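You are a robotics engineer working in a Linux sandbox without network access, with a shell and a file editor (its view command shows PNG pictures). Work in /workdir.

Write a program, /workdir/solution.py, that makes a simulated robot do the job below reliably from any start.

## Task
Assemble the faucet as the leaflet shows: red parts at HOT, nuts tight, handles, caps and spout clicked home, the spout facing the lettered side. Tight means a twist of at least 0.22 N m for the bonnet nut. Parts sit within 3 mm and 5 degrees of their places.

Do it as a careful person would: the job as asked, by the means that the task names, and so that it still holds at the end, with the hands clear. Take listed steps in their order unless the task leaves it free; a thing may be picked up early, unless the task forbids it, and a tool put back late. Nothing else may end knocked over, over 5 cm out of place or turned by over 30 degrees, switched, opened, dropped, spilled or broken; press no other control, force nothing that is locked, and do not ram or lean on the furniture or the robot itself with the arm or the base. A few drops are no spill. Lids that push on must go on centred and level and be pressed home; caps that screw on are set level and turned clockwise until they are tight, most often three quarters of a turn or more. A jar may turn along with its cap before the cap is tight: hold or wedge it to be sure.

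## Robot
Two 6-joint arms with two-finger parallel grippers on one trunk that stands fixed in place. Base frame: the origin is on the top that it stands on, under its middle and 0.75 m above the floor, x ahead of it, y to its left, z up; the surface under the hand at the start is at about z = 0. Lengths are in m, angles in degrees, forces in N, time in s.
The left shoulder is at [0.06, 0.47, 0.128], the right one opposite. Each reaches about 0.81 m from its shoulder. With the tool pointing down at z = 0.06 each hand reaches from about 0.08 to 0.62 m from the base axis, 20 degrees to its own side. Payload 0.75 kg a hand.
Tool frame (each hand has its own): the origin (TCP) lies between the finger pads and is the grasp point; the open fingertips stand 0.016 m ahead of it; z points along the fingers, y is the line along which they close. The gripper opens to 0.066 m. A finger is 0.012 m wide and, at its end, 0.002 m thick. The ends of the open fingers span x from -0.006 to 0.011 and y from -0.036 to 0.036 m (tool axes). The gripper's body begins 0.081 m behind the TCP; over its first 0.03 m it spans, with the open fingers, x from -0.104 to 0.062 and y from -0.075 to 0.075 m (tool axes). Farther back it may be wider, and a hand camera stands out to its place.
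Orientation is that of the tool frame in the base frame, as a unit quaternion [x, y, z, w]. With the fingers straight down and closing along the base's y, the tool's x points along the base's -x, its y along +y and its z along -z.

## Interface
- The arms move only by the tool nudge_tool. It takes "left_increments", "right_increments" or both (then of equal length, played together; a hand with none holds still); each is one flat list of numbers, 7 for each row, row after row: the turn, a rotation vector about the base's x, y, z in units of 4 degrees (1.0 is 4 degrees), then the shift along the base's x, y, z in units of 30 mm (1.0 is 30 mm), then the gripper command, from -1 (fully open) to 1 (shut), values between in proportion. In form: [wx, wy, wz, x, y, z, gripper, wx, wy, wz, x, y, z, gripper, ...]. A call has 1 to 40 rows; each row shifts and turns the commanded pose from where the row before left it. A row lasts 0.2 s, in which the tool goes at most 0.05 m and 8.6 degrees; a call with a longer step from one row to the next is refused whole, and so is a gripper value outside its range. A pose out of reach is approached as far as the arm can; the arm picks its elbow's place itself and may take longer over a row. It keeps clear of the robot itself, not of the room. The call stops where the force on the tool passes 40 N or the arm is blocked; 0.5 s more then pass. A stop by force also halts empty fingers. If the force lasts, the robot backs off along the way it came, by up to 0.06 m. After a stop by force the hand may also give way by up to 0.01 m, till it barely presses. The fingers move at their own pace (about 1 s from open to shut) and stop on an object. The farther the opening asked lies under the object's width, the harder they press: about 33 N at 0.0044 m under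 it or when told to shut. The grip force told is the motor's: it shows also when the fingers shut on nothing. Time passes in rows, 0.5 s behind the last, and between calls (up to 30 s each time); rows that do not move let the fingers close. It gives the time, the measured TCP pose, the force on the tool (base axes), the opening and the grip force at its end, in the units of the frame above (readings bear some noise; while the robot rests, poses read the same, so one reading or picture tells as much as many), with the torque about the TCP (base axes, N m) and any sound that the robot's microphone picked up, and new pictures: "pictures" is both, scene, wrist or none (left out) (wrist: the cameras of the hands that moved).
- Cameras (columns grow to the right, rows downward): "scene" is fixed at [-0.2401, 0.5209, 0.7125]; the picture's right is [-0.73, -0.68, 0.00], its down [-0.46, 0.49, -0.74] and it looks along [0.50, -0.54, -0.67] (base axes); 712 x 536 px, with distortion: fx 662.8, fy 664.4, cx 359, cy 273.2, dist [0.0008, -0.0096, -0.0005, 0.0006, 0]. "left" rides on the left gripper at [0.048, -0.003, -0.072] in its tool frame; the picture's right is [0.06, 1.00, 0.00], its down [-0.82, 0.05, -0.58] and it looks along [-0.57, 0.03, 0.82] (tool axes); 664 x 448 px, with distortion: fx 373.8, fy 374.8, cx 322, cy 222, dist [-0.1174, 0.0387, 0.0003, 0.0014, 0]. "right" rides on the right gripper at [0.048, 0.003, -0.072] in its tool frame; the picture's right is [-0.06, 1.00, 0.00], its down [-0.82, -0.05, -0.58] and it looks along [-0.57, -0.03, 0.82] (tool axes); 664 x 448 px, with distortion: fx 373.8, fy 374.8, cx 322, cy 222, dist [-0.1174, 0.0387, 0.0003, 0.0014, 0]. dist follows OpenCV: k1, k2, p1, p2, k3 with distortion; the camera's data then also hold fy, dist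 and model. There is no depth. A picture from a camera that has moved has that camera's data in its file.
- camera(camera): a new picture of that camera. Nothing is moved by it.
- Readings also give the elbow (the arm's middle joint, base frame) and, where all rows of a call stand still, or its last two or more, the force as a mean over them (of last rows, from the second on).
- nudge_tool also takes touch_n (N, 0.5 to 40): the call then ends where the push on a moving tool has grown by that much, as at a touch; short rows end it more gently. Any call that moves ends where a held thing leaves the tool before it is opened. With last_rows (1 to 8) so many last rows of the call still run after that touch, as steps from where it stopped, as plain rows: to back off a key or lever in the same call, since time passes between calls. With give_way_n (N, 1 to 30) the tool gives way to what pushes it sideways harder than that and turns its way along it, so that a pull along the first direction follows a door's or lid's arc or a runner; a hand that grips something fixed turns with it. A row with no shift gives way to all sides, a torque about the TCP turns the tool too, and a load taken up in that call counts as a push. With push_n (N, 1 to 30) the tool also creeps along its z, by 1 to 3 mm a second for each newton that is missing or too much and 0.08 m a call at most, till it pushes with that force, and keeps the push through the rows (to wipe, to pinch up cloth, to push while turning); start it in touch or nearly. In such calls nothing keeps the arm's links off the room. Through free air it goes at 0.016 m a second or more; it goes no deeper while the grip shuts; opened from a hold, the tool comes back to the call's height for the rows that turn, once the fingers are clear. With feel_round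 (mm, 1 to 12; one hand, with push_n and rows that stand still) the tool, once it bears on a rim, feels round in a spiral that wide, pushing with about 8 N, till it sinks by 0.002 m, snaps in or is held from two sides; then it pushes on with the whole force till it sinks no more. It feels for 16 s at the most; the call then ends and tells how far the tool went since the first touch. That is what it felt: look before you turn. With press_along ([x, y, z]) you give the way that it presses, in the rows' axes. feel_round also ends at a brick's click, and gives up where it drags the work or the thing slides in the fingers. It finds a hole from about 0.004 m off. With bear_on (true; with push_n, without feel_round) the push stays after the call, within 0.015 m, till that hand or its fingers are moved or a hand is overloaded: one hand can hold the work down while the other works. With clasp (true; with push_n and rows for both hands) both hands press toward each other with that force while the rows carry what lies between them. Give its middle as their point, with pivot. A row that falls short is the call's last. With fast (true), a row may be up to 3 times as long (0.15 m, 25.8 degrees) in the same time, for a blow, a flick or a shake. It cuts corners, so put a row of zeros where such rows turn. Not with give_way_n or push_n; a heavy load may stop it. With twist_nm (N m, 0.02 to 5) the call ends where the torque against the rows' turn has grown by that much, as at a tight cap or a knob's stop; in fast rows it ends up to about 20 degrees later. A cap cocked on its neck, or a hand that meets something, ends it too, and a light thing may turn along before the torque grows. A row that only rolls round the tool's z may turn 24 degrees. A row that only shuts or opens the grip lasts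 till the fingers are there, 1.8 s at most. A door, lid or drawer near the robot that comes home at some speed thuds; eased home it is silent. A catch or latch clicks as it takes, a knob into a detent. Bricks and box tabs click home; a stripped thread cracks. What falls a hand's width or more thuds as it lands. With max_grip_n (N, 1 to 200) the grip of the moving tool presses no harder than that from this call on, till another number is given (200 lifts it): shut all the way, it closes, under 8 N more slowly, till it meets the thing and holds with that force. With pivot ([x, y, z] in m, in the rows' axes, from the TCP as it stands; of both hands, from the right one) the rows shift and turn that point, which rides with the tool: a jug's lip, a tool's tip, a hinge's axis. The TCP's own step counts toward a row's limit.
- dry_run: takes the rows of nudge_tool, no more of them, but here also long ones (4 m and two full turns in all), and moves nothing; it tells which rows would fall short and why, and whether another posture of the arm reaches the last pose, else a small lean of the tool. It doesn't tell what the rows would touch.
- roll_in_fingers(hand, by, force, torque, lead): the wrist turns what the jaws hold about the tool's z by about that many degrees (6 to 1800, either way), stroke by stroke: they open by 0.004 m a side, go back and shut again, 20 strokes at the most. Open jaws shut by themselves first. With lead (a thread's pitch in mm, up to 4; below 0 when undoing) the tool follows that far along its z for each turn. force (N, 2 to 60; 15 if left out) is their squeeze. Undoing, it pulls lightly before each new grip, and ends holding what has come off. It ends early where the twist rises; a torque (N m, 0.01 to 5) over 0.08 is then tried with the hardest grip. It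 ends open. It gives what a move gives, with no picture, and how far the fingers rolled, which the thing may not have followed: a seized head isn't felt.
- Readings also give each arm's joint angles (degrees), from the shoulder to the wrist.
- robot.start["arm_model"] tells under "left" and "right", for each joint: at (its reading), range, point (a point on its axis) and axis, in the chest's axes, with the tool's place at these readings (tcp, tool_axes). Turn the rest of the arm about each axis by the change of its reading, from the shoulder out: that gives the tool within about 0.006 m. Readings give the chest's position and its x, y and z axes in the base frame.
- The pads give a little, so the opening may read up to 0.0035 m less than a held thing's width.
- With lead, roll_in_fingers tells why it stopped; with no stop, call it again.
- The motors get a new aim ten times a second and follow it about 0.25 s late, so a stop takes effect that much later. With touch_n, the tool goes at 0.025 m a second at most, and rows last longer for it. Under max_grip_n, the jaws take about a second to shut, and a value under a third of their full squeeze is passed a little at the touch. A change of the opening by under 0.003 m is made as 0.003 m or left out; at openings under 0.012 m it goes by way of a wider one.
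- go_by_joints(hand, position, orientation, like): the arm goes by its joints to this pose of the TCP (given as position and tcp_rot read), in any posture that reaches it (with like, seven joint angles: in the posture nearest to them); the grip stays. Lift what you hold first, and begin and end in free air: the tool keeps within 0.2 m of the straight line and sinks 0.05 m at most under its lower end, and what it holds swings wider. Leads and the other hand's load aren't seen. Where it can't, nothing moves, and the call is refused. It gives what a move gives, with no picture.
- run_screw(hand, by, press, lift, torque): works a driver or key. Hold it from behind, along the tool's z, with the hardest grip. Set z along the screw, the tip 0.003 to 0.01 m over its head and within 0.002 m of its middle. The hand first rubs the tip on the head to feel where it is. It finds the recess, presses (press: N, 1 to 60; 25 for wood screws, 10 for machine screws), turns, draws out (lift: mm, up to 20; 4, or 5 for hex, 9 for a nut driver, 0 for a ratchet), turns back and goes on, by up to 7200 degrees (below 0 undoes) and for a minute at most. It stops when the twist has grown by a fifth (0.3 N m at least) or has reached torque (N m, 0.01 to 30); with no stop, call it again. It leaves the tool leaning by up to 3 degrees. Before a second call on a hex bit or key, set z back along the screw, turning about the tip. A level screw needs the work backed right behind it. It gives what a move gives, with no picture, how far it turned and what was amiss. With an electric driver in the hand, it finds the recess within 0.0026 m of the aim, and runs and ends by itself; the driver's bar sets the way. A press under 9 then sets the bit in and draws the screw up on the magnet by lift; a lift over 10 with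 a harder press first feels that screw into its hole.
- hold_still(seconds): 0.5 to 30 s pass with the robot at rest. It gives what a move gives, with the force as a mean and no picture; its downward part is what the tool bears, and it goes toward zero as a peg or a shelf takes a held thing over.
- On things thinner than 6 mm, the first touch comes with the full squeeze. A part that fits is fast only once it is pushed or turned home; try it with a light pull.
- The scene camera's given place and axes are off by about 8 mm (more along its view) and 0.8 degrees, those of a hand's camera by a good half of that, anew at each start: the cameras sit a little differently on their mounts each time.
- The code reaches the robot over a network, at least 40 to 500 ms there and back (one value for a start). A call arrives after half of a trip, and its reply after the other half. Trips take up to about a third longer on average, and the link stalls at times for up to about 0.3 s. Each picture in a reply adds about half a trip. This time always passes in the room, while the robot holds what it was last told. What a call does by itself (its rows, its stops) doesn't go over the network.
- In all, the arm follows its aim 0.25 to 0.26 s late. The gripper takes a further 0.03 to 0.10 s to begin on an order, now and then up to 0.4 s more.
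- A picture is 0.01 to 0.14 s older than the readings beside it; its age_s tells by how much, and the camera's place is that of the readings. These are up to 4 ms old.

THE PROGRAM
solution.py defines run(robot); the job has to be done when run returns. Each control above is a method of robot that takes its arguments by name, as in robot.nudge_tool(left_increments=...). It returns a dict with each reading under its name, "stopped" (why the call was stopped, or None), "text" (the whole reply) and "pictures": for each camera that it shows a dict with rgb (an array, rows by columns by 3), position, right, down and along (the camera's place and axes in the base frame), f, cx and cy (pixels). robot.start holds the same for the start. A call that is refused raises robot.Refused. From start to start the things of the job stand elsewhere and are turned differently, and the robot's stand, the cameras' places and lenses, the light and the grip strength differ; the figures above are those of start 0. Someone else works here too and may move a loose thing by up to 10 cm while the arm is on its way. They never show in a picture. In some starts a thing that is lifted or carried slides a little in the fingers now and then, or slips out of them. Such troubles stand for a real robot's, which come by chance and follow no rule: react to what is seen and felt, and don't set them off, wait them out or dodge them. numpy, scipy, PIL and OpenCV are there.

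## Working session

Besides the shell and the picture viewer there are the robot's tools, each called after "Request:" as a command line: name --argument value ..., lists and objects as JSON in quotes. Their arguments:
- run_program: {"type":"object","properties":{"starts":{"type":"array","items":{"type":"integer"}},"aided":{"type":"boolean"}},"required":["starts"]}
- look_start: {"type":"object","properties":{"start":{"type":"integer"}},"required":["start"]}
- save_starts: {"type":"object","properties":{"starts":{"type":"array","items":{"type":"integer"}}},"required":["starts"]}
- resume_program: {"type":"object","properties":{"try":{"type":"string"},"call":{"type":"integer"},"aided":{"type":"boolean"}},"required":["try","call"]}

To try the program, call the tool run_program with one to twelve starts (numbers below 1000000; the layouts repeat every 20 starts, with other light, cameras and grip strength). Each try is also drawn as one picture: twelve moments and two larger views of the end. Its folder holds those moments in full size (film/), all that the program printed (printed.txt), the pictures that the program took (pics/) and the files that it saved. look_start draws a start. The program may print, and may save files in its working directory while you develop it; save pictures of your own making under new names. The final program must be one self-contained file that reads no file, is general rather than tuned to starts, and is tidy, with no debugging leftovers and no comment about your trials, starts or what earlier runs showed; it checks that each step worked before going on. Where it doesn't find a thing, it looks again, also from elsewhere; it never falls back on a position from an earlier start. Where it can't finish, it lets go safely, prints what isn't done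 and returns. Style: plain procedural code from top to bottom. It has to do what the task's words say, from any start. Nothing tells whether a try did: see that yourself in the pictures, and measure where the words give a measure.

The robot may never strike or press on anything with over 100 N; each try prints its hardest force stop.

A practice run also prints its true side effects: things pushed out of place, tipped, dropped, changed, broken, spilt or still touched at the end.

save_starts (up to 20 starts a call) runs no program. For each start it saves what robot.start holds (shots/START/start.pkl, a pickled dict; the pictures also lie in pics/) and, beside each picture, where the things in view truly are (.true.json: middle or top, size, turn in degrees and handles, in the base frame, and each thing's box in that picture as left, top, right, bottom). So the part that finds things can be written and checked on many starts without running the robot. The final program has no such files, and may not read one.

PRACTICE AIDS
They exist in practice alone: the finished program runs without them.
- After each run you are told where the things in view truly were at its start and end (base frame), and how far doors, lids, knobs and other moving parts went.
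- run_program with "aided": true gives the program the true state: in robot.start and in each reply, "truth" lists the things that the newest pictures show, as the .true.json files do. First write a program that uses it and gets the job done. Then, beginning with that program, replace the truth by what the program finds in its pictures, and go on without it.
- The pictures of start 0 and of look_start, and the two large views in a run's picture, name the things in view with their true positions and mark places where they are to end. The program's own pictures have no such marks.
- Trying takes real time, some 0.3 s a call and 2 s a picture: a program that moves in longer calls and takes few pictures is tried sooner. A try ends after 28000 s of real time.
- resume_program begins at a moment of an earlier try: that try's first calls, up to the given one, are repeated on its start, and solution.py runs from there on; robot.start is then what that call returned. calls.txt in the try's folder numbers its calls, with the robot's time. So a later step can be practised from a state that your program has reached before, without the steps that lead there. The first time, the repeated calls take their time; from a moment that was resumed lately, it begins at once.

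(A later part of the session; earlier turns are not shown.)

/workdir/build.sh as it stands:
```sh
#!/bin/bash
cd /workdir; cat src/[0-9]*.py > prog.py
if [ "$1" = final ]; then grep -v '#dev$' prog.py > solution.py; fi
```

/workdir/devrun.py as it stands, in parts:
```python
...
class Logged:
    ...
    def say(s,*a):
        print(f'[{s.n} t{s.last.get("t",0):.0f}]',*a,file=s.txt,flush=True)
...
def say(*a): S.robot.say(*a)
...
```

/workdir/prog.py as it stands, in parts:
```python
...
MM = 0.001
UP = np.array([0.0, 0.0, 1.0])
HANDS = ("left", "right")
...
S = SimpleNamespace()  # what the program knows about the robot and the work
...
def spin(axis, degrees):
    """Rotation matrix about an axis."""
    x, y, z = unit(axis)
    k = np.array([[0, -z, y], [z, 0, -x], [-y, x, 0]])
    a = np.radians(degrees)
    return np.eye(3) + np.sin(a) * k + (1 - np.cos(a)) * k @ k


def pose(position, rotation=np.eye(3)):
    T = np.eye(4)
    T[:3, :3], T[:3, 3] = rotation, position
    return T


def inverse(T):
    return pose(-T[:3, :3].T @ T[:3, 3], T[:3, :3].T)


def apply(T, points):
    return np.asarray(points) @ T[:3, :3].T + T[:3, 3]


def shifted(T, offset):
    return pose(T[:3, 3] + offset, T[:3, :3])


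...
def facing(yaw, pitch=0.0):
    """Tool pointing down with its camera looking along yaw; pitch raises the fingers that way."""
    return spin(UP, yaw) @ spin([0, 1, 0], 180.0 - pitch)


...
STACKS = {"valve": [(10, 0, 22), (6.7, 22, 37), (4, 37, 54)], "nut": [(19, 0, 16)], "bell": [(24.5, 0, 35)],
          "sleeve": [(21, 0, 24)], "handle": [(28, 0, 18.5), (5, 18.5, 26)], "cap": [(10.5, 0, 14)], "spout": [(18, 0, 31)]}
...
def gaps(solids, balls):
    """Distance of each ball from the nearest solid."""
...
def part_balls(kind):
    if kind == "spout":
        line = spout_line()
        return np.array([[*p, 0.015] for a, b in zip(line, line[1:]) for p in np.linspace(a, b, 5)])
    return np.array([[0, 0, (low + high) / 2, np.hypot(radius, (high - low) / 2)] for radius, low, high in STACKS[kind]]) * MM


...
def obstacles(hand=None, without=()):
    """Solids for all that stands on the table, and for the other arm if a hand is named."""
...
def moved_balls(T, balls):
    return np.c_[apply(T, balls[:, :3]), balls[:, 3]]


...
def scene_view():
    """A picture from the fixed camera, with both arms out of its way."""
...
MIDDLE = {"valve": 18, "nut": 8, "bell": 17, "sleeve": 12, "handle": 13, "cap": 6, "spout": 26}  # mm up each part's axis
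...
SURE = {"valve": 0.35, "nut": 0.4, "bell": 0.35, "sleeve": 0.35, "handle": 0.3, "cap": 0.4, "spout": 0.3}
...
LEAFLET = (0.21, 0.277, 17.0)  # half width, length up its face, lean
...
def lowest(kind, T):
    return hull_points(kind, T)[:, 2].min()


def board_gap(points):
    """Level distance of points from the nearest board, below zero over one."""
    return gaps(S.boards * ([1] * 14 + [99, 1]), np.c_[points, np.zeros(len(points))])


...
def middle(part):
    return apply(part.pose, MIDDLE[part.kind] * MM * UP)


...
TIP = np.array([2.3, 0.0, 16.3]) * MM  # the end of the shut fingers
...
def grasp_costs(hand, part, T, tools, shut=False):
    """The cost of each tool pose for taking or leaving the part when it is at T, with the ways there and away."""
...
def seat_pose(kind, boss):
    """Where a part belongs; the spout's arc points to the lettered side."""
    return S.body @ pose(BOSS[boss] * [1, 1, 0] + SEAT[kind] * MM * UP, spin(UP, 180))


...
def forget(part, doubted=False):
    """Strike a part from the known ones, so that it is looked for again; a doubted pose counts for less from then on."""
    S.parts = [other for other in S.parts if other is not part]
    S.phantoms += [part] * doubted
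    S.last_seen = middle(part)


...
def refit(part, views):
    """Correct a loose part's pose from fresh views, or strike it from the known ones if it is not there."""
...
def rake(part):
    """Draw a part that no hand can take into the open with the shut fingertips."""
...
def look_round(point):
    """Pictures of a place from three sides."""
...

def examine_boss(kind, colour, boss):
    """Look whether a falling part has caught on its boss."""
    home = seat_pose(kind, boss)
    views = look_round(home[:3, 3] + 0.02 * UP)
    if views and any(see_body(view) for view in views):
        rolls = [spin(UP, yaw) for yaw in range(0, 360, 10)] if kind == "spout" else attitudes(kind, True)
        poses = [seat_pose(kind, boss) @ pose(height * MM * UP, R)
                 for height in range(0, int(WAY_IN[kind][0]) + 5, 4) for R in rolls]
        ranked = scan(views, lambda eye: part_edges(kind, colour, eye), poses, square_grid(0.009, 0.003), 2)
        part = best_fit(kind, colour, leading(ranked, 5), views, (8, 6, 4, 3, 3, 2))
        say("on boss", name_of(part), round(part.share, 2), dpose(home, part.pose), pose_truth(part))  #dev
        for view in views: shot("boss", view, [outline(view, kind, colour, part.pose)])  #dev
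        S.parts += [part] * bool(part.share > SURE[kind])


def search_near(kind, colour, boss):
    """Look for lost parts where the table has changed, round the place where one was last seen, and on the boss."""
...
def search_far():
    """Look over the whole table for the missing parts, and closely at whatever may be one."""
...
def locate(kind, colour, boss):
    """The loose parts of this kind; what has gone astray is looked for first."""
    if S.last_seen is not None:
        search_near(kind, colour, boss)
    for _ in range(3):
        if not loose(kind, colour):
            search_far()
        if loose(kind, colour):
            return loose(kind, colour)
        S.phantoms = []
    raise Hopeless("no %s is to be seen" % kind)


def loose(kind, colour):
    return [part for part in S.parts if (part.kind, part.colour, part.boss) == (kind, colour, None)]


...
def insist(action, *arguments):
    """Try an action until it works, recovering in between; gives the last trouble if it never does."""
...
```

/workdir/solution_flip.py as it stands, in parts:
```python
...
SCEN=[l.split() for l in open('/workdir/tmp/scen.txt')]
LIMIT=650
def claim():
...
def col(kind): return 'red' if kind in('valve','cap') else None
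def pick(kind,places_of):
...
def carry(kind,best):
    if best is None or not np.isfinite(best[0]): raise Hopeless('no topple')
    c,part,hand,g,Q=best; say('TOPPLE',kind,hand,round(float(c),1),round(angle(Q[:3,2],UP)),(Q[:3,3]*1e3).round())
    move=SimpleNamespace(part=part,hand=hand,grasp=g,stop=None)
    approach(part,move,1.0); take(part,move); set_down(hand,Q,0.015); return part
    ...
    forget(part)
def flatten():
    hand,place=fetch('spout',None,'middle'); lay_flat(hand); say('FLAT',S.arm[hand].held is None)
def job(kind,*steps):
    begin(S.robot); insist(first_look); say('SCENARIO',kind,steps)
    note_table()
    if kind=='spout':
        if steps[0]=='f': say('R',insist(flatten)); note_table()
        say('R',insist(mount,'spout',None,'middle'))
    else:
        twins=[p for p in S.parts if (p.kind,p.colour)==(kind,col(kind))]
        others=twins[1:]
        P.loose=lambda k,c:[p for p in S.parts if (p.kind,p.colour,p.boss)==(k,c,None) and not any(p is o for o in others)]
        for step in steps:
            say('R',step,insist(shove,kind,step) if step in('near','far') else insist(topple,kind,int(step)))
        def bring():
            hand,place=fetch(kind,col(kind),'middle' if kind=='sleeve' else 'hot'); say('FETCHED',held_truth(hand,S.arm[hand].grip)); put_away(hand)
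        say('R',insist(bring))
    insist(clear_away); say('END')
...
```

```bash
cd /workdir; cat devrun.py; cat src/65_plan.py
```

```text
"""dev harness: logging wrapper + checkpoints"""
import sys,os,pickle,time,copy,traceback
sys.path.insert(0,'/workdir')
import numpy as np
import prog as P
from prog import *
np.set_printoptions(precision=2,suppress=True,linewidth=170)
class Logged:
    def __init__(s,robot):
        s.robot=robot; s.start=robot.start; s.Refused=robot.Refused; s.n=0; s.truth=robot.start.get('truth'); s.tag=''
        os.makedirs('rec',exist_ok=True); s.f=open('log.pkl','wb'); s.txt=open('dev.txt','w'); s.last=robot.start; s.all={}
        s.rec('start',{},robot.start)
    def say(s,*a):
        print(f'[{s.n} t{s.last.get("t",0):.0f}]',*a,file=s.txt,flush=True)
    def rec(s,name,kw,r):
        d={k:v for k,v in r.items() if k!='pictures'}; d.update(call=name,kw=kw,n=s.n,tag=s.tag)
        if 't' in r: s.last=r
        if r.get('truth'): s.truth=r['truth']
        if r.get('pictures'):
            extra={}
            if hasattr(S,'arm'): extra=dict(errors={h:a.error.copy() for h,a in S.arm.items()},body=getattr(S,'body',None))
            base=d if 't' in r else dict({k:v for k,v in s.last.items() if k!='pictures'},**d)
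            pickle.dump(dict(base,pictures=r['pictures'],**extra),open(f'rec/{s.n:04d}.pkl','wb'))
        pickle.dump(d,s.f); s.f.flush()
        if name!='start' and (r.get('stopped') or r.get('heard')):
            s.say('   >>',name,str(r.get('stopped'))[:90],r.get('heard'))
    def __getattr__(s,name):
        f=getattr(s.robot,name)
        def call(**kw):
            r=f(**kw); s.n+=1; s.rec(name,kw,r); return r
        return call
def checkpoint(name):
    r=S.robot; d={k:v for k,v in vars(S).items() if k not in('robot','reply')}
    if 'calibration' in d: d['calibration']=[]
    pickle.dump(dict(state=d,n=r.n,t=r.last['t'],truth=r.truth),open(f'ck_{name}.pkl','wb')); r.say('CHECKPOINT',name,r.n)
def restore(robot,run,name):
    c=pickle.load(open(f'/workdir/runs/{run}/ck_{name}.pkl','rb')); vars(S).update(c['state']); S.robot=Logged(robot); S.robot.n=c['n']
    S.robot.truth=S.robot.truth or c['truth']
    S.robot.say('restored',run,name,c['t'],robot.start.get('t'))
    take_readings(robot.start)
    return S.robot
def things(name,r=None):
    return [t for t in (r or S.robot.truth) if t['name']==name]
def calib_str():
    return ' | '.join(f"{h[0]} {np.degrees(a.error[:6]).round(1)} {(a.error[6:9]*1e3).round(1)} {np.degrees(a.error[9:]).round(1)}" for h,a in S.arm.items())+f" body {(S.body[:2,3]*1e3).round(1)} {heading(S.body[:3,0]):.2f}"
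def err(hand,T):
    d=difference(T,tool_pose(hand)); return np.r_[d[:3]*1e3,np.degrees(d[3:])].round(2)
def readlog(run):
    out=[]
    with open(f'/workdir/runs/{run}/log.pkl','rb') as f:
        while True:
            try: out.append(pickle.load(f))
            except EOFError: return out
KIND={'hot valve':('valve','red'),'cold valve':('valve','blue'),'bonnet nut':('nut',None),'bell cover':('bell',None),'spout sleeve':('sleeve',None),'cross handle':('handle',None),'hot index cap':('cap','red'),'cold index cap':('cap','blue'),'gooseneck spout':('spout',None)}
def gauge(truth):
    """transform taking true base coords to calibrated coords, from the body"""
    b=things('faucet body',truth)[0]; return S.body@inverse(pose([*b['centre'][:2],0],spin(UP,b['yaw']+90)))
def truth_parts(truth,G=np.eye(4)):
    out=[]
    for t in truth:
        if t['name'] in KIND and 'size' in t:
            k,c=KIND[t['name']]; c0=np.array(t['centre'])
            if k=='spout':
                R=spin(UP,t['yaw']-90); T=pose(c0-R@[0.0465,0,0.095],R)
            else:
                R=spin(UP,t['yaw'])@spin([0,1,0],t['tilt']); T=pose(c0-R[:,2]*t['size'][2]/2,R)
            p=new_part(k,G@T,c); p.truth=t; p.centre=apply(G,c0); out.append(p)
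    return out
def truth_leaflet(truth):
    L=things('faucet leaflet',truth)
    if not L: return [solid(S.body@pose([0.38,0,0.1]),[0.2,0.33,0.17])]
    L=L[0]; F=pose([*L['centre'][:2],0],spin(UP,L['yaw']+90))@pose([-0.0965,0,0],spin([0,1,0],17))
    return [solid(F@pose([0.05,0,0.14]),[0.05,0.21,0.14])]
def ft(hand):
    r=S.reply; return f"F{np.round(r[hand+'_contact_force'],1)} M{np.round(r[hand+'_ft_torque'],2)} w{r[hand+'_grip_width']*1e3:.1f} g{r[hand+'_grip_force']}"
def dpose(A,B):
    d=difference(A,B); return np.r_[d[:3]*1e3,np.degrees(d[3:])].round(2)
def find(kind,colour=None,k=0): return [p for p in S.parts if p.kind==kind and p.colour==colour][k]
def snap(name,v,pts=(),gamma=.8): cv2.imwrite(name+'.png',show(v,pts,gamma=gamma))
def show(v,pts=(),gamma=1):
    im=(255*cv2.cvtColor(v.lab,cv2.COLOR_Lab2BGR).clip(0,1)**gamma).astype(np.uint8)
    for k,Q in enumerate(pts):
        for u,w in Q:
            if abs(u)<3000 and abs(w)<3000: cv2.circle(im,(int(round(u)),int(round(w))),1,((0,255,0),(255,0,255),(255,255,0))[k%3],-1)
    return im[::-1,::-1].copy()
def outline(v,kind,colour,T): return project(v,apply(T,part_edges(kind,colour,apply(inverse(T),v.camera[:3,3]))[:,:3]))
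def held_outline(v,hand):
    a=S.arm[hand]; return outline(v,a.held.kind,a.held.colour,v.tool@a.grip)
def body_outline(v): return project(v,apply(S.body,body_edges(apply(inverse(S.body),v.camera[:3,3]))[:,:3]))
def say(*a): S.robot.say(*a)
def shot(name,v,pts=()):
    os.makedirs('shots',exist_ok=True); cv2.imwrite(f'shots/{S.robot.n:04d}_{len(os.listdir("shots")):03d}_{name}.jpg',show(v,pts,gamma=.8))
def true_of(part,near):
    T=S.robot.truth
    if not T or not things('faucet body',T): return None
    c=[q for q in truth_parts(T,gauge(T)) if (q.kind,q.colour)==(part.kind,part.colour)]
    return min(c,key=lambda q:np.linalg.norm(q.centre-near)) if c else None
def centre_of(kind,T): return apply(T,[0.0465,0,0.095]) if kind=='spout' else apply(T,STACKS[kind][-1][2]/2*MM*UP)
def held_truth(hand,G):
    p=S.arm[hand].held; T=tool_pose(hand)@G; c=centre_of(p.kind,T); q=true_of(p,c)
    return '' if q is None else f"TRUTH d{((q.centre-c)*1e3).round(1)} tilt {q.truth['tilt']} vs {angle(T[:3,2],UP):.0f}"
def seat_truth(p):
    c=centre_of(p.kind,seat_pose(p.kind,p.boss)); q=true_of(p,c)
    return '' if q is None else f"TRUTH d{((q.centre-c)*1e3).round(1)} tilt {q.truth['tilt']} yaw {q.truth['yaw']-things('faucet body')[0]['yaw']}"
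def pose_truth(p):
    c=centre_of(p.kind,p.pose); q=true_of(p,c)
    return '' if q is None else f"TRUTH d{((q.centre-c)*1e3).round(1)} tilt {q.truth['tilt']}"
def where():
    tb=sys.exc_info()[2]; loc=[]
    for fr,_ in traceback.walk_tb(tb): loc.append((fr.f_code.co_name,{k:v for k,v in fr.f_locals.items() if isinstance(v,(str,float,int,np.ndarray)) or k in('part','move')}))
    d={k:v for k,v in vars(S).items() if k not in('robot','reply')}; d['calibration']=[]
    pickle.dump(dict(state=d,n=S.robot.n,t=S.robot.last['t'],truth=S.robot.truth,frames=loc),open(f'ck_tr{S.robot.n}.pkl','wb'))
    return ' < '.join(f.name for f in traceback.extract_tb(sys.exc_info()[2])[::-1][:6])
for _n in 'where pose_truth say shot err ft dpose outline held_outline body_outline checkpoint calib_str held_truth seat_truth'.split(): setattr(P,_n,globals()[_n])
def guarded(f,*a):
    try: f(*a)
    except Exception: say(traceback.format_exc())
# ---------------------------------------------------------------- planning how to take a part and where to put it

PINCH = np.array([2.0, 0.0, 11.0]) * MM  # the point between the fingertips that meets the part's axis
TIP = np.array([2.3, 0.0, 16.3]) * MM  # the end of the shut fingers
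HOLD = {"valve": (29.5, 13.4), "nut": (8.0, 37.4), "bell": (13.0, 47.0), "sleeve": (12.0, 40.4),
        "handle": (20.0, 20.4), "cap": (7.0, 20.5), "spout": (125.0, 16.0)}  # mm up the axis where it is held, its width there
SEAT = {"valve": 56.0, "nut": 65.0, "bell": 56.5, "sleeve": 56.5, "handle": 96.0, "cap": 118.5, "spout": 60.0}  # mm, of the foot
LEAN = {"valve": 30, "nut": 20, "bell": 30, "sleeve": 30, "handle": 20, "cap": 25, "spout": 56}  # of the tool at mounting
TIPPED = {"valve": 10, "nut": 15, "bell": 10, "sleeve": 10, "handle": 5, "cap": 15, "spout": 0}  # from which it still settles
REGRASP = 7.0  # the cost of putting a part down and taking it again


def turns(kind):
    """The turns about its axis that leave a part looking the same."""
    step = {"handle": 90, "spout": 360}.get(kind, 15)
    return np.array([pose([0, 0, 0], spin(UP, yaw)) for yaw in range(0, 360, step)])


def grasps(kind):
    """Tool poses in the part's frame; the grasps of one row hold it in the same way."""
    height = HOLD[kind][0]
    pitches = np.arange(-180, 180, 5)
    rises = 2 * (kind == "cap") * np.cos(np.radians(pitches)) + 2 * (kind == "valve") * np.abs(np.sin(np.radians(pitches)))
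    rises += 2 * (KNOB_HEIGHT - height) * (kind == "handle") * (np.abs(pitches) > 90)
    holds = [(height + rise, 45 * (kind == "handle"), pitch) for rise, pitch in zip(rises, pitches)]
    if kind == "spout":
        holds = [(z, 0, pitch) for z in (height, 117) for pitch in range(-20, 21, 5)]
        holds += [(z, yaw, pitch) for z in (65, 85, 105) for yaw in range(0, 360, 15) for pitch in range(-90, 91, 5)]
    tools = np.array([pose(z * MM * UP, facing(yaw, pitch)) @ pose(-PINCH) for z, yaw, pitch in holds])
    if kind == "spout":  # its collar has to show in the hand's camera
        collars = np.array([apply(inverse(T @ S.arm["right"].mount), 0.03 * UP) for T in tools])
        tools = tools[np.abs(collars[:, 1]) < 0.56 * collars[:, 2]]
    return turns(kind)[None] @ tools[:, None]


def standoff(kind):
    """How far the hand keeps off before a grasp, and lifts after it."""
    return 0.033 if kind == "spout" else 0.05


def opening_for(kind):
    return min(OPEN, (HOLD[kind][1] + 20) * MM)


def strain(hand, poses):
    """How awkward each tool pose is for the arm; infinite where it cannot take it."""
    q, possible, elbow, wrist = postures(hand, poses)
    shoulder = S.arm[hand].points[1]
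    tilt = np.degrees(np.arccos(np.clip(-poses[:, 2, 2], -1, 1)))
    cost = (np.maximum(np.linalg.norm(wrist - shoulder, axis=1) - 0.47, 0) / 0.04) ** 2 + (tilt / 25) ** 2
    cost += (q[:, 3] / 1.2) ** 2 + (np.maximum(0.7 - q[:, 4], 0) / 0.2) ** 2 + (q[:, 5] / 2.4) ** 4
    cost += np.maximum(2 - np.minimum(q - LIMITS[:, 0], LIMITS[:, 1] - q).min(1) / 0.04, 0) ** 2
    cost += (np.maximum(tilt - 48, 0) / 5) ** 2
    possible &= tilt < (60 if S.arm[hand].held is None else 68)
    return np.where(possible & (SIDE[hand] * (elbow[:, 1] - shoulder[1]) < ELBOW_OUT), cost, np.inf), elbow, wrist


def grasp_costs(hand, part, T, tools, shut=False):
    """The cost of each tool pose for taking or leaving the part when it is at T, with the ways there and away."""
    flat = tools.reshape(-1, 4, 4)
    stops = [flat, flat @ pose(-standoff(part.kind) * UP), pose(standoff(part.kind) * UP) @ flat]
    cost = np.mean([strain(hand, poses)[0] for poses in stops], 0)
    for other, failed in S.spoilt:
        apart = (flat - failed)[:, :3] / [0.4, 0.4, 0.4, 0.03]
        cost += 4 * (other == hand) * np.exp(-(apart ** 2).sum((1, 2)))
    if part.kind == "handle":  # its knobs bar the way from the side
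        cost[np.abs(flat[:, :3, 2] @ T[:3, 2]) < 0.55] = np.inf
    live = np.isfinite(cost)
    solids = obstacles(without=[part])
    if part.kind == "spout" and part.hand is None:
        line = apply(T, spout_line())
        solids = np.r_[solids, [rod(a, b, 9 * MM) for a, b in zip(line[2:], line[3:])], part_solids(new_part("spout", T))[:1]]
    solids = solids[[gaps(one[None], np.array([[*T[:3, 3], 0.0]]))[0] < 0.3 for one in solids]]
    own = hand_balls(0.0 if shut else opening_for(part.kind))
    own[-len(PALM_BALLS):, 3] += 0.005
    for poses in stops * bool(live.any()):
        elbow, wrist = strain(hand, poses[live])[1:]
        centres = np.concatenate([own[:, :3] @ poses[live, :3, :3].transpose(0, 2, 1) + poses[live, None, :3, 3],
                                  (0.7 * wrist + 0.3 * elbow)[:, None]], 1)
        balls = np.c_[centres.reshape(-1, 3), np.tile([*own[:, 3], 0.05], len(centres))]
        room = gaps(solids, balls).reshape(len(centres), -1).min(1)
        floor = np.minimum(gaps(S.boards, balls), balls[:, 2] - balls[:, 3]).reshape(len(centres), -1).min(1)
        cost[live] += (np.maximum(0.012 - room, 0) / 0.006) ** 2 + (np.maximum(0.003 - floor, 0) / 0.002) ** 2
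        cost[live] += np.where((room < 0.002) | (floor < -0.001), np.inf, 0)
    return cost.reshape(tools.shape[:-2])


def seat_pose(kind, boss):
    """Where a part belongs; the spout's arc points to the lettered side."""
    return S.body @ pose(BOSS[boss] * [1, 1, 0] + SEAT[kind] * MM * UP, spin(UP, 180))


def spots(part, count):
    """Level, free places that both arms reach, the best first and well apart."""
    x, y = np.mgrid[0.12:0.48:0.012, -0.36:0.36:0.012]
    points = np.c_[x.ravel(), y.ravel(), np.zeros(x.size)]
    foot = STACKS[part.kind][0][0] * MM + 0.008
    room = gaps(obstacles(without=[part]), np.c_[points + 0.02 * UP, np.full(x.size, foot)])
    edge = board_gap(points)
    points[:, 2] = 2 * BOARD[2] * (edge < 0)
    leans = np.array([pose(0.04 * UP, facing(yaw, pitch)) for yaw in range(-90, 91, 45) for pitch in (-25, -12, 0, 12, 25)])
    tools = (np.array([pose(point) for point in points])[:, None] @ leans).reshape(-1, 4, 4)
    costs = [np.minimum(strain(hand, tools)[0].reshape(len(points), -1).min(1), 15) for hand in HANDS]
    cost = sum(costs) + (np.maximum(0.05 - room, 0) / 0.02) ** 2
    chosen = []
    for k in np.argsort(cost):
        if room[k] > 0.006 and abs(edge[k]) > foot and all(np.linalg.norm(points[k] - other) > 0.033 for other in chosen):
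            chosen.append(points[k])
    return chosen[:count]


def roomy_spots(part, count):
    """Level places with room all round, where the part can lie and be taken from any side."""
    x, y = np.mgrid[0.15:0.45:0.02, -0.5:0.5:0.02]
    points = np.c_[x.ravel(), y.ravel(), np.zeros(x.size)]
    room = gaps(obstacles(without=[part]), np.c_[points + 0.02 * UP, np.zeros(x.size)])
    edge = board_gap(points)
    points[:, 2] = 2 * BOARD[2] * (edge < 0)
    span = np.hypot(points[:, 0] - 0.06, np.abs(points[:, 1]) - 0.47)
    cost = np.abs(span - 0.38) - 2 * np.minimum(room, 0.1) + 0.3 * np.linalg.norm(points - middle(part), axis=1)
    chosen = []
    for k in np.argsort(cost):
        if room[k] > 0.04 and abs(edge[k]) > 0.035 and all(np.linalg.norm(points[k] - other) > 0.06 for other in chosen):
            chosen.append(points[k])
    return chosen[:count]


def laid(part, leans):
    """Poses in which the part, leaning in any of these ways, touches the table at a roomy place and nothing else."""
    solids, balls = obstacles(without=[part]), part_balls(part.kind)
    poses = [pose(-R[:, 2] * MIDDLE[part.kind] * MM, R) for R in leans]
    poses = [shifted(T, -lowest(part.kind, T) * UP) for T in poses]
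    poses = [pose(point, spin(UP, yaw)) @ T for point in roomy_spots(part, 3) for yaw in range(0, 360, 45) for T in poses]
    return [T for T in poses if gaps(solids, moved_balls(T, balls)).min() > 0.005]


def lying(part):
    """Poses in which the part could be laid on its side, or a handle on two of its knobs."""
    if part.kind == "handle":
        return laid(part, [spin([1, 0, 0], TOPPLED) @ spin(UP, 45)])
    return laid(part, [swing(up, UP) for up in ([FLAT, FLAT * [1, -1, 1]] if part.kind == "spout" else [np.array([0, 1.0, 0])])])


def rests(part):
    """Poses in which the part could be put down on the way; the spout stands only in its boss."""
    toppled = part.pose[2, 2] < 0.7
    if part.kind == "spout":
        poses = [seat_pose("spout", "middle") @ pose([0, 0, 0], spin(UP, yaw)) for yaw in range(0, 360, 20)]
    else:
        poses = [pose(point, spin(UP, yaw)) for point in spots(part, 12) + roomy_spots(part, 3 * toppled)
                 for yaw in ((0, 30, 60) if part.kind == "handle" else (0,))]
    if part.pose[2, 2] < -0.7:
        poses += [pose(point + STACKS[part.kind][-1][2] * MM * UP, facing(0)) for point in roomy_spots(part, 3)]
    return poses + (lying(part) if toppled else [])


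def tippings(part, place):
    """The tilts at which a part may be let go at a place on the table, each with its cost.

    A handle that is set on two knobs with its foot the lower end falls upright."""
    most = 75 if part.kind == "handle" and part.pose[2, 2] < 0.7 < place[2, 2] else TIPPED[part.kind]
    return [(tilt, min((tilt / 7) ** 2, 5 + (tilt / 35) ** 2)) for tilt in range(-most, most + 1, 5)]


def plan(part, boss):
    """The next move for a part: the hand, its grasp in the part's frame and where to put it (None: on the boss).

    With no boss named, the part is only to be put where it has room."""
    tools = grasps(part.kind)
    upright = -tools[:, 0, 2, 2] > np.cos(np.radians(LEAN[part.kind] + 0.1))

    def costs(T):
        return np.array([grasp_costs(hand, part, T, T @ tools) for hand in HANDS])

    first = costs(grounded(part))
    if boss is None:
        last, stops = np.full(first.shape[:2], np.inf), [pose(point) for point in roomy_spots(part, 6)] + lying(part)
    else:
        last = np.where(upright, 2 * costs(seat_pose(part.kind, boss)).min(2), np.inf)
        stops = [] if (first.min(2) + last).min() < last.min() + REGRASP or np.isinf(first.min()) else rests(part)
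    taking = np.array([costs(T).min(2) for T in stops] + [last])
    leaving = np.array([np.min([np.roll(row, tilt // 5, 1) + cost for tilt, cost in tippings(part, T)], 0)
                        for T, row in zip(stops, taking)] + [last])
    ahead = np.r_[np.full(len(stops), np.inf), 0.0]
    for _ in range(3):
        ahead[:-1] = REGRASP + ((taking[:-1, None] + leaving[None]).min((2, 3)) + ahead).min(1)
    if boss is None:
        ahead[:-1] = [REGRASP * (T[2, 2] < 0.7) for T in stops]
    total = first.min(2) + leaving + ahead[:, None, None]
    stop, k, row = np.unravel_index(total.argmin(), total.shape)
    if not np.isfinite(total.min()):
        return None
    return SimpleNamespace(part=part, hand=HANDS[k], grasp=tools[row, first[k, row].argmin()],
                           stop=(stops + [None])[stop], cost=total.min())


def plan_rake(part):
    """How the shut fingertips can best draw a part into the open: the hand, its pose at the start, and the way."""
    solids, balls = obstacles(without=[part]), moved_balls(part.pose, part_balls(part.kind))
    centre = apply(part.pose, [0, 0, BALANCE[2]]) if part.kind == "spout" else middle(part)
    foot = np.array([*centre[:2], 0.005 + 2 * BOARD[2] * (board_gap([centre])[0] < 0.02)])
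    leans = [facing(yaw, pitch) @ spin([1, 0, 0], roll)
             for yaw in range(0, 360, 30) for pitch in (-30, 0, 30) for roll in (-30, -15, 0, 15, 30)]
    options = []
    for way in 0.06 * np.c_[COMPASS, np.zeros(len(COMPASS))]:
        rooms = [gaps(solids, balls + [*share * way, 0]).min() for share in (0, 0.3, 0.6, 1)]
        if min(rooms[1:]) < min(rooms[0], 0.01):
            continue
        depth = ((hull_points(part.kind, part.pose) - centre) @ -unit(way)).max() if part.kind != "spout" else 0.008
        for behind in (1.0, 0.6, 0.2):
            tools = np.array([pose(foot - behind * (depth + 0.005) * unit(way), R) @ pose(-TIP) for R in leans])
            for hand in HANDS:
                costs = grasp_costs(hand, part, part.pose, tools, True)
                costs += grasp_costs(hand, part, shifted(part.pose, way), pose(way) @ tools, True)
                options.append((costs.min() - 15 * behind - 400 * min(rooms[-1], 0.06), hand, tools[costs.argmin()], way))
    return min(options, key=lambda option: option[0])[1:] if any(np.isfinite(option[0]) for option in options) else None
```

```bash
cd /workdir; python3 - <<'E'
import cv2,numpy as np
ims=[]
for n,(x,y) in {'796':(300,160),'798':(380,210),'800':(560,340),'818':(560,340)}.items():
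    im=cv2.imread(f'runs/045_start301/pics/{n}_right.png')[::-1,::-1]
    x0=min(max(x-90,0),664-180); y0=min(max(y-80,0),448-160)
    ims.append(cv2.resize(im[y0:y0+160,x0:x0+180],None,fx=2,fy=2,interpolation=cv2.INTER_CUBIC))
cv2.imwrite('tmp/a.png',np.hstack(ims))
E
grep -n "def solid" -A8 src/*.py | head -40; sed -n 735,760p runs/045_start301/calls.txt | tr '\n' ';'
```

```text
src/50_paths.py:15:def solid(T, half, corner=0.0):
src/50_paths.py-16-    """A box with these half sizes whose upright corners are rounded."""
src/50_paths.py-17-    return np.r_[T[:3, :3].ravel(), T[:3, 3], half, corner]
src/50_paths.py-18-
src/50_paths.py-19-
src/50_paths.py-20-def rod(a, b, radius):
src/50_paths.py-21-    a, b = np.asarray(a, float), np.asarray(b, float)
src/50_paths.py-22-    return solid(pose((a + b) / 2, swing(UP, b - a)), [radius, radius, np.linalg.norm(b - a) / 2], radius)
src/50_paths.py-23-
735 1631.0 s nudge_tool;736 1633.9 s nudge_tool;737 1634.3 s camera;738 1637.2 s nudge_tool;739 1638.3 s nudge_tool;740 1641.6 s nudge_tool;741 1642.7 s nudge_tool;742 1645.9 s nudge_tool;743 1647.1 s nudge_tool;744 1661.3 s nudge_tool;745 1662.4 s nudge_tool;746 1665.6 s nudge_tool;747 1666.8 s nudge_tool;748 1669.9 s nudge_tool;749 1671.1 s nudge_tool;750 1675.8 s nudge_tool;751 1677.0 s nudge_tool;752 1680.9 s nudge_tool;753 1682.0 s nudge_tool;754 1685.0 s nudge_tool;755 1685.4 s camera;756 1688.2 s nudge_tool;757 1689.3 s nudge_tool;758 1692.6 s nudge_tool;759 1693.7 s nudge_tool;760 1697.0 s nudge_tool;
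```

View /workdir/tmp/a.png

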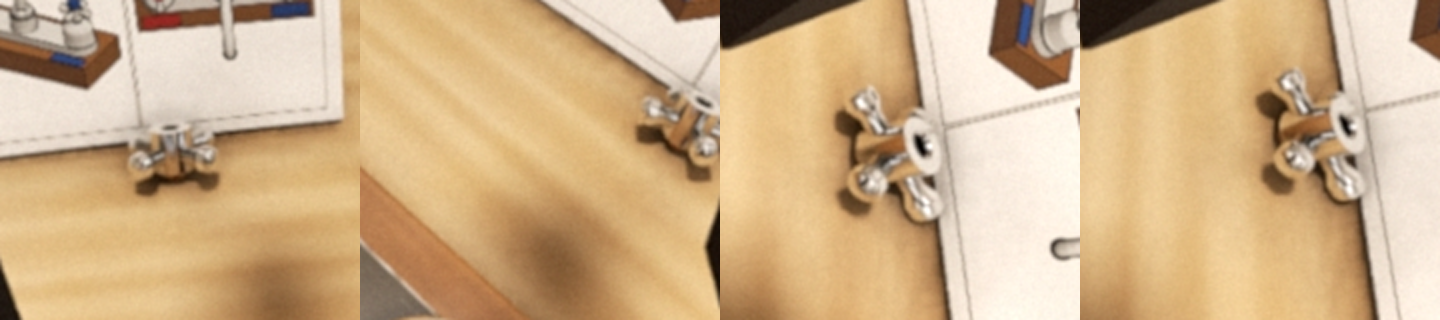

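```bash
cd /workdir; python3 - <<'E'
import re
p='src/90_main.py'; s=open(p).read()
s=s.replace('''        S.parts += [part] * bool(part.share > SURE[kind])
''','''        doubts = sum(other.kind == kind and np.linalg.norm(middle(other) - middle(part)) < 0.04 for other in S.phantoms)
        S.parts += [part] * bool(part.share * 0.7 ** doubts > SURE[kind])
''')
s=s.replace('''        examine_boss(kind, colour, boss)
    S.last_seen = None
''','''        examine_boss(kind, colour, boss)
''')
s=s.replace('''    if S.last_seen is not None:
        search_near(kind, colour, boss)
    for _ in range(3):
        if not loose(kind, colour):
            search_far()
        if loose(kind, colour):
            return loose(kind, colour)
''','''    for _ in range(3):
        if S.last_seen is not None:
            search_near(kind, colour, boss)
        if not loose(kind, colour):
            search_far()
        if loose(kind, colour):
            S.last_seen = None
            return loose(kind, colour)
''')
open(p,'w').write(s)
p='solution_flip.py'; s=open(p).read()
s=s.replace('''def flatten():''','''def to_leaflet(kind,tilt):
    locate(kind,col(kind),'hot')
    L=S.scenery[1]; F=pose(L[9:12],L[:9].reshape(3,3))@pose([-0.145,0,-LEAFLET[1]/2])@pose([0,0,0],spin([0,1,0],-LEAFLET[2]))
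    R=spin([1,0,0],tilt)@spin(UP,45); r=0.026 if kind=='handle' else STACKS[kind][0][0]*MM
    def places(part):
        res=[]; solids=obstacles(without=[part])
        for y in (-0.16,-0.1,0.1,0.16):
          for gap in (0.02,0.035,0.05,0.07):
            for yaw in (range(0,360,45) if tilt else (0,)):
                Q=F@pose([-r-gap,y,0],spin(UP,yaw))@pose(-R[:,2]*MIDDLE[kind]*MM,R); Q=shifted(Q,-lowest(kind,Q)*UP)
                if gaps(solids,moved_balls(Q,part_balls(kind))).min()>0.003 and board_gap([Q[:3,3]])[0]>0.03: res.append((Q,gap*100))
        return res
    part=carry(kind,pick(kind,places))
    part.strayed=True
    refit(part,look_round(middle(part)))
    c=middle(part); gap=-apply(inverse(F),c)[0]-r; u=F[:3,0]; way=u*(gap+0.004)
    foot=np.array([*c[:2],0.006])
    leans=[facing(yaw,pitch)@spin([1,0,0],roll) for yaw in range(0,360,30) for pitch in (-45,-30,-15,0,15,30,45) for roll in (-30,-15,0,15,30)]
    tools=np.array([pose(foot-(r+0.006)*u,R)@pose(-TIP) for R in leans]); opts=[]
    if kind=='handle': way=way+0.012*u
    for hand in HANDS:
        costs=grasp_costs(hand,part,part.pose,tools,True)+grasp_costs(hand,part,shifted(part.pose,way),pose(way)@tools,True)+3*np.abs(tools[:,:3,0]@u)
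        opts.append((costs.min(),hand,tools[costs.argmin()],way))
    o=min(opts,key=lambda o:o[0]); say('SHOVE',round(o[0],1),round(gap*1e3))
    if np.isfinite(o[0]):
        P.plan_rake=lambda part:o[1:]
        try: rake(part)
        finally: P.plan_rake=plan_rake
    forget(part); S.last_seen=seat_pose(kind,'hot')[:3,3]; S.before=scene_view()
def flatten():''')
s=s.replace('''insist(shove,kind,step) if step in('near','far') else''','''insist(shove,kind,step) if step in('near','far') else insist(to_leaflet,kind,int(step[1:])) if step[0]=='L' else''')
s=s.replace('LIMIT=650','LIMIT=560')
open(p,'w').write(s)
E
cat > tmp/scen.txt <<'E'
handle 100 L153
handle 100 L153
handle 100 L153
handle L0
handle L0
nut L0
bell L0
valve L90
cap L0
sleeve L0
E
./build.sh; diff <(grep -v '#dev$' prog.py) bak/final3.py; rm -f /tmp/claim_*; cp solution_flip.py solution.py
```

```text
2216,2217c2216
<         doubts = sum(other.kind == kind and np.linalg.norm(middle(other) - middle(part)) < 0.04 for other in S.phantoms)
<         S.parts += [part] * bool(part.share * 0.7 ** doubts > SURE[kind])
---
>         S.parts += [part] * bool(part.share > SURE[kind])
2230a2230
>     S.last_seen = None
2244a2245,2246
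>     if S.last_seen is not None:
>         search_near(kind, colour, boss)
2246,2247d2247
<         if S.last_seen is not None:
<             search_near(kind, colour, boss)
2251d2250
<             S.last_seen = None
```

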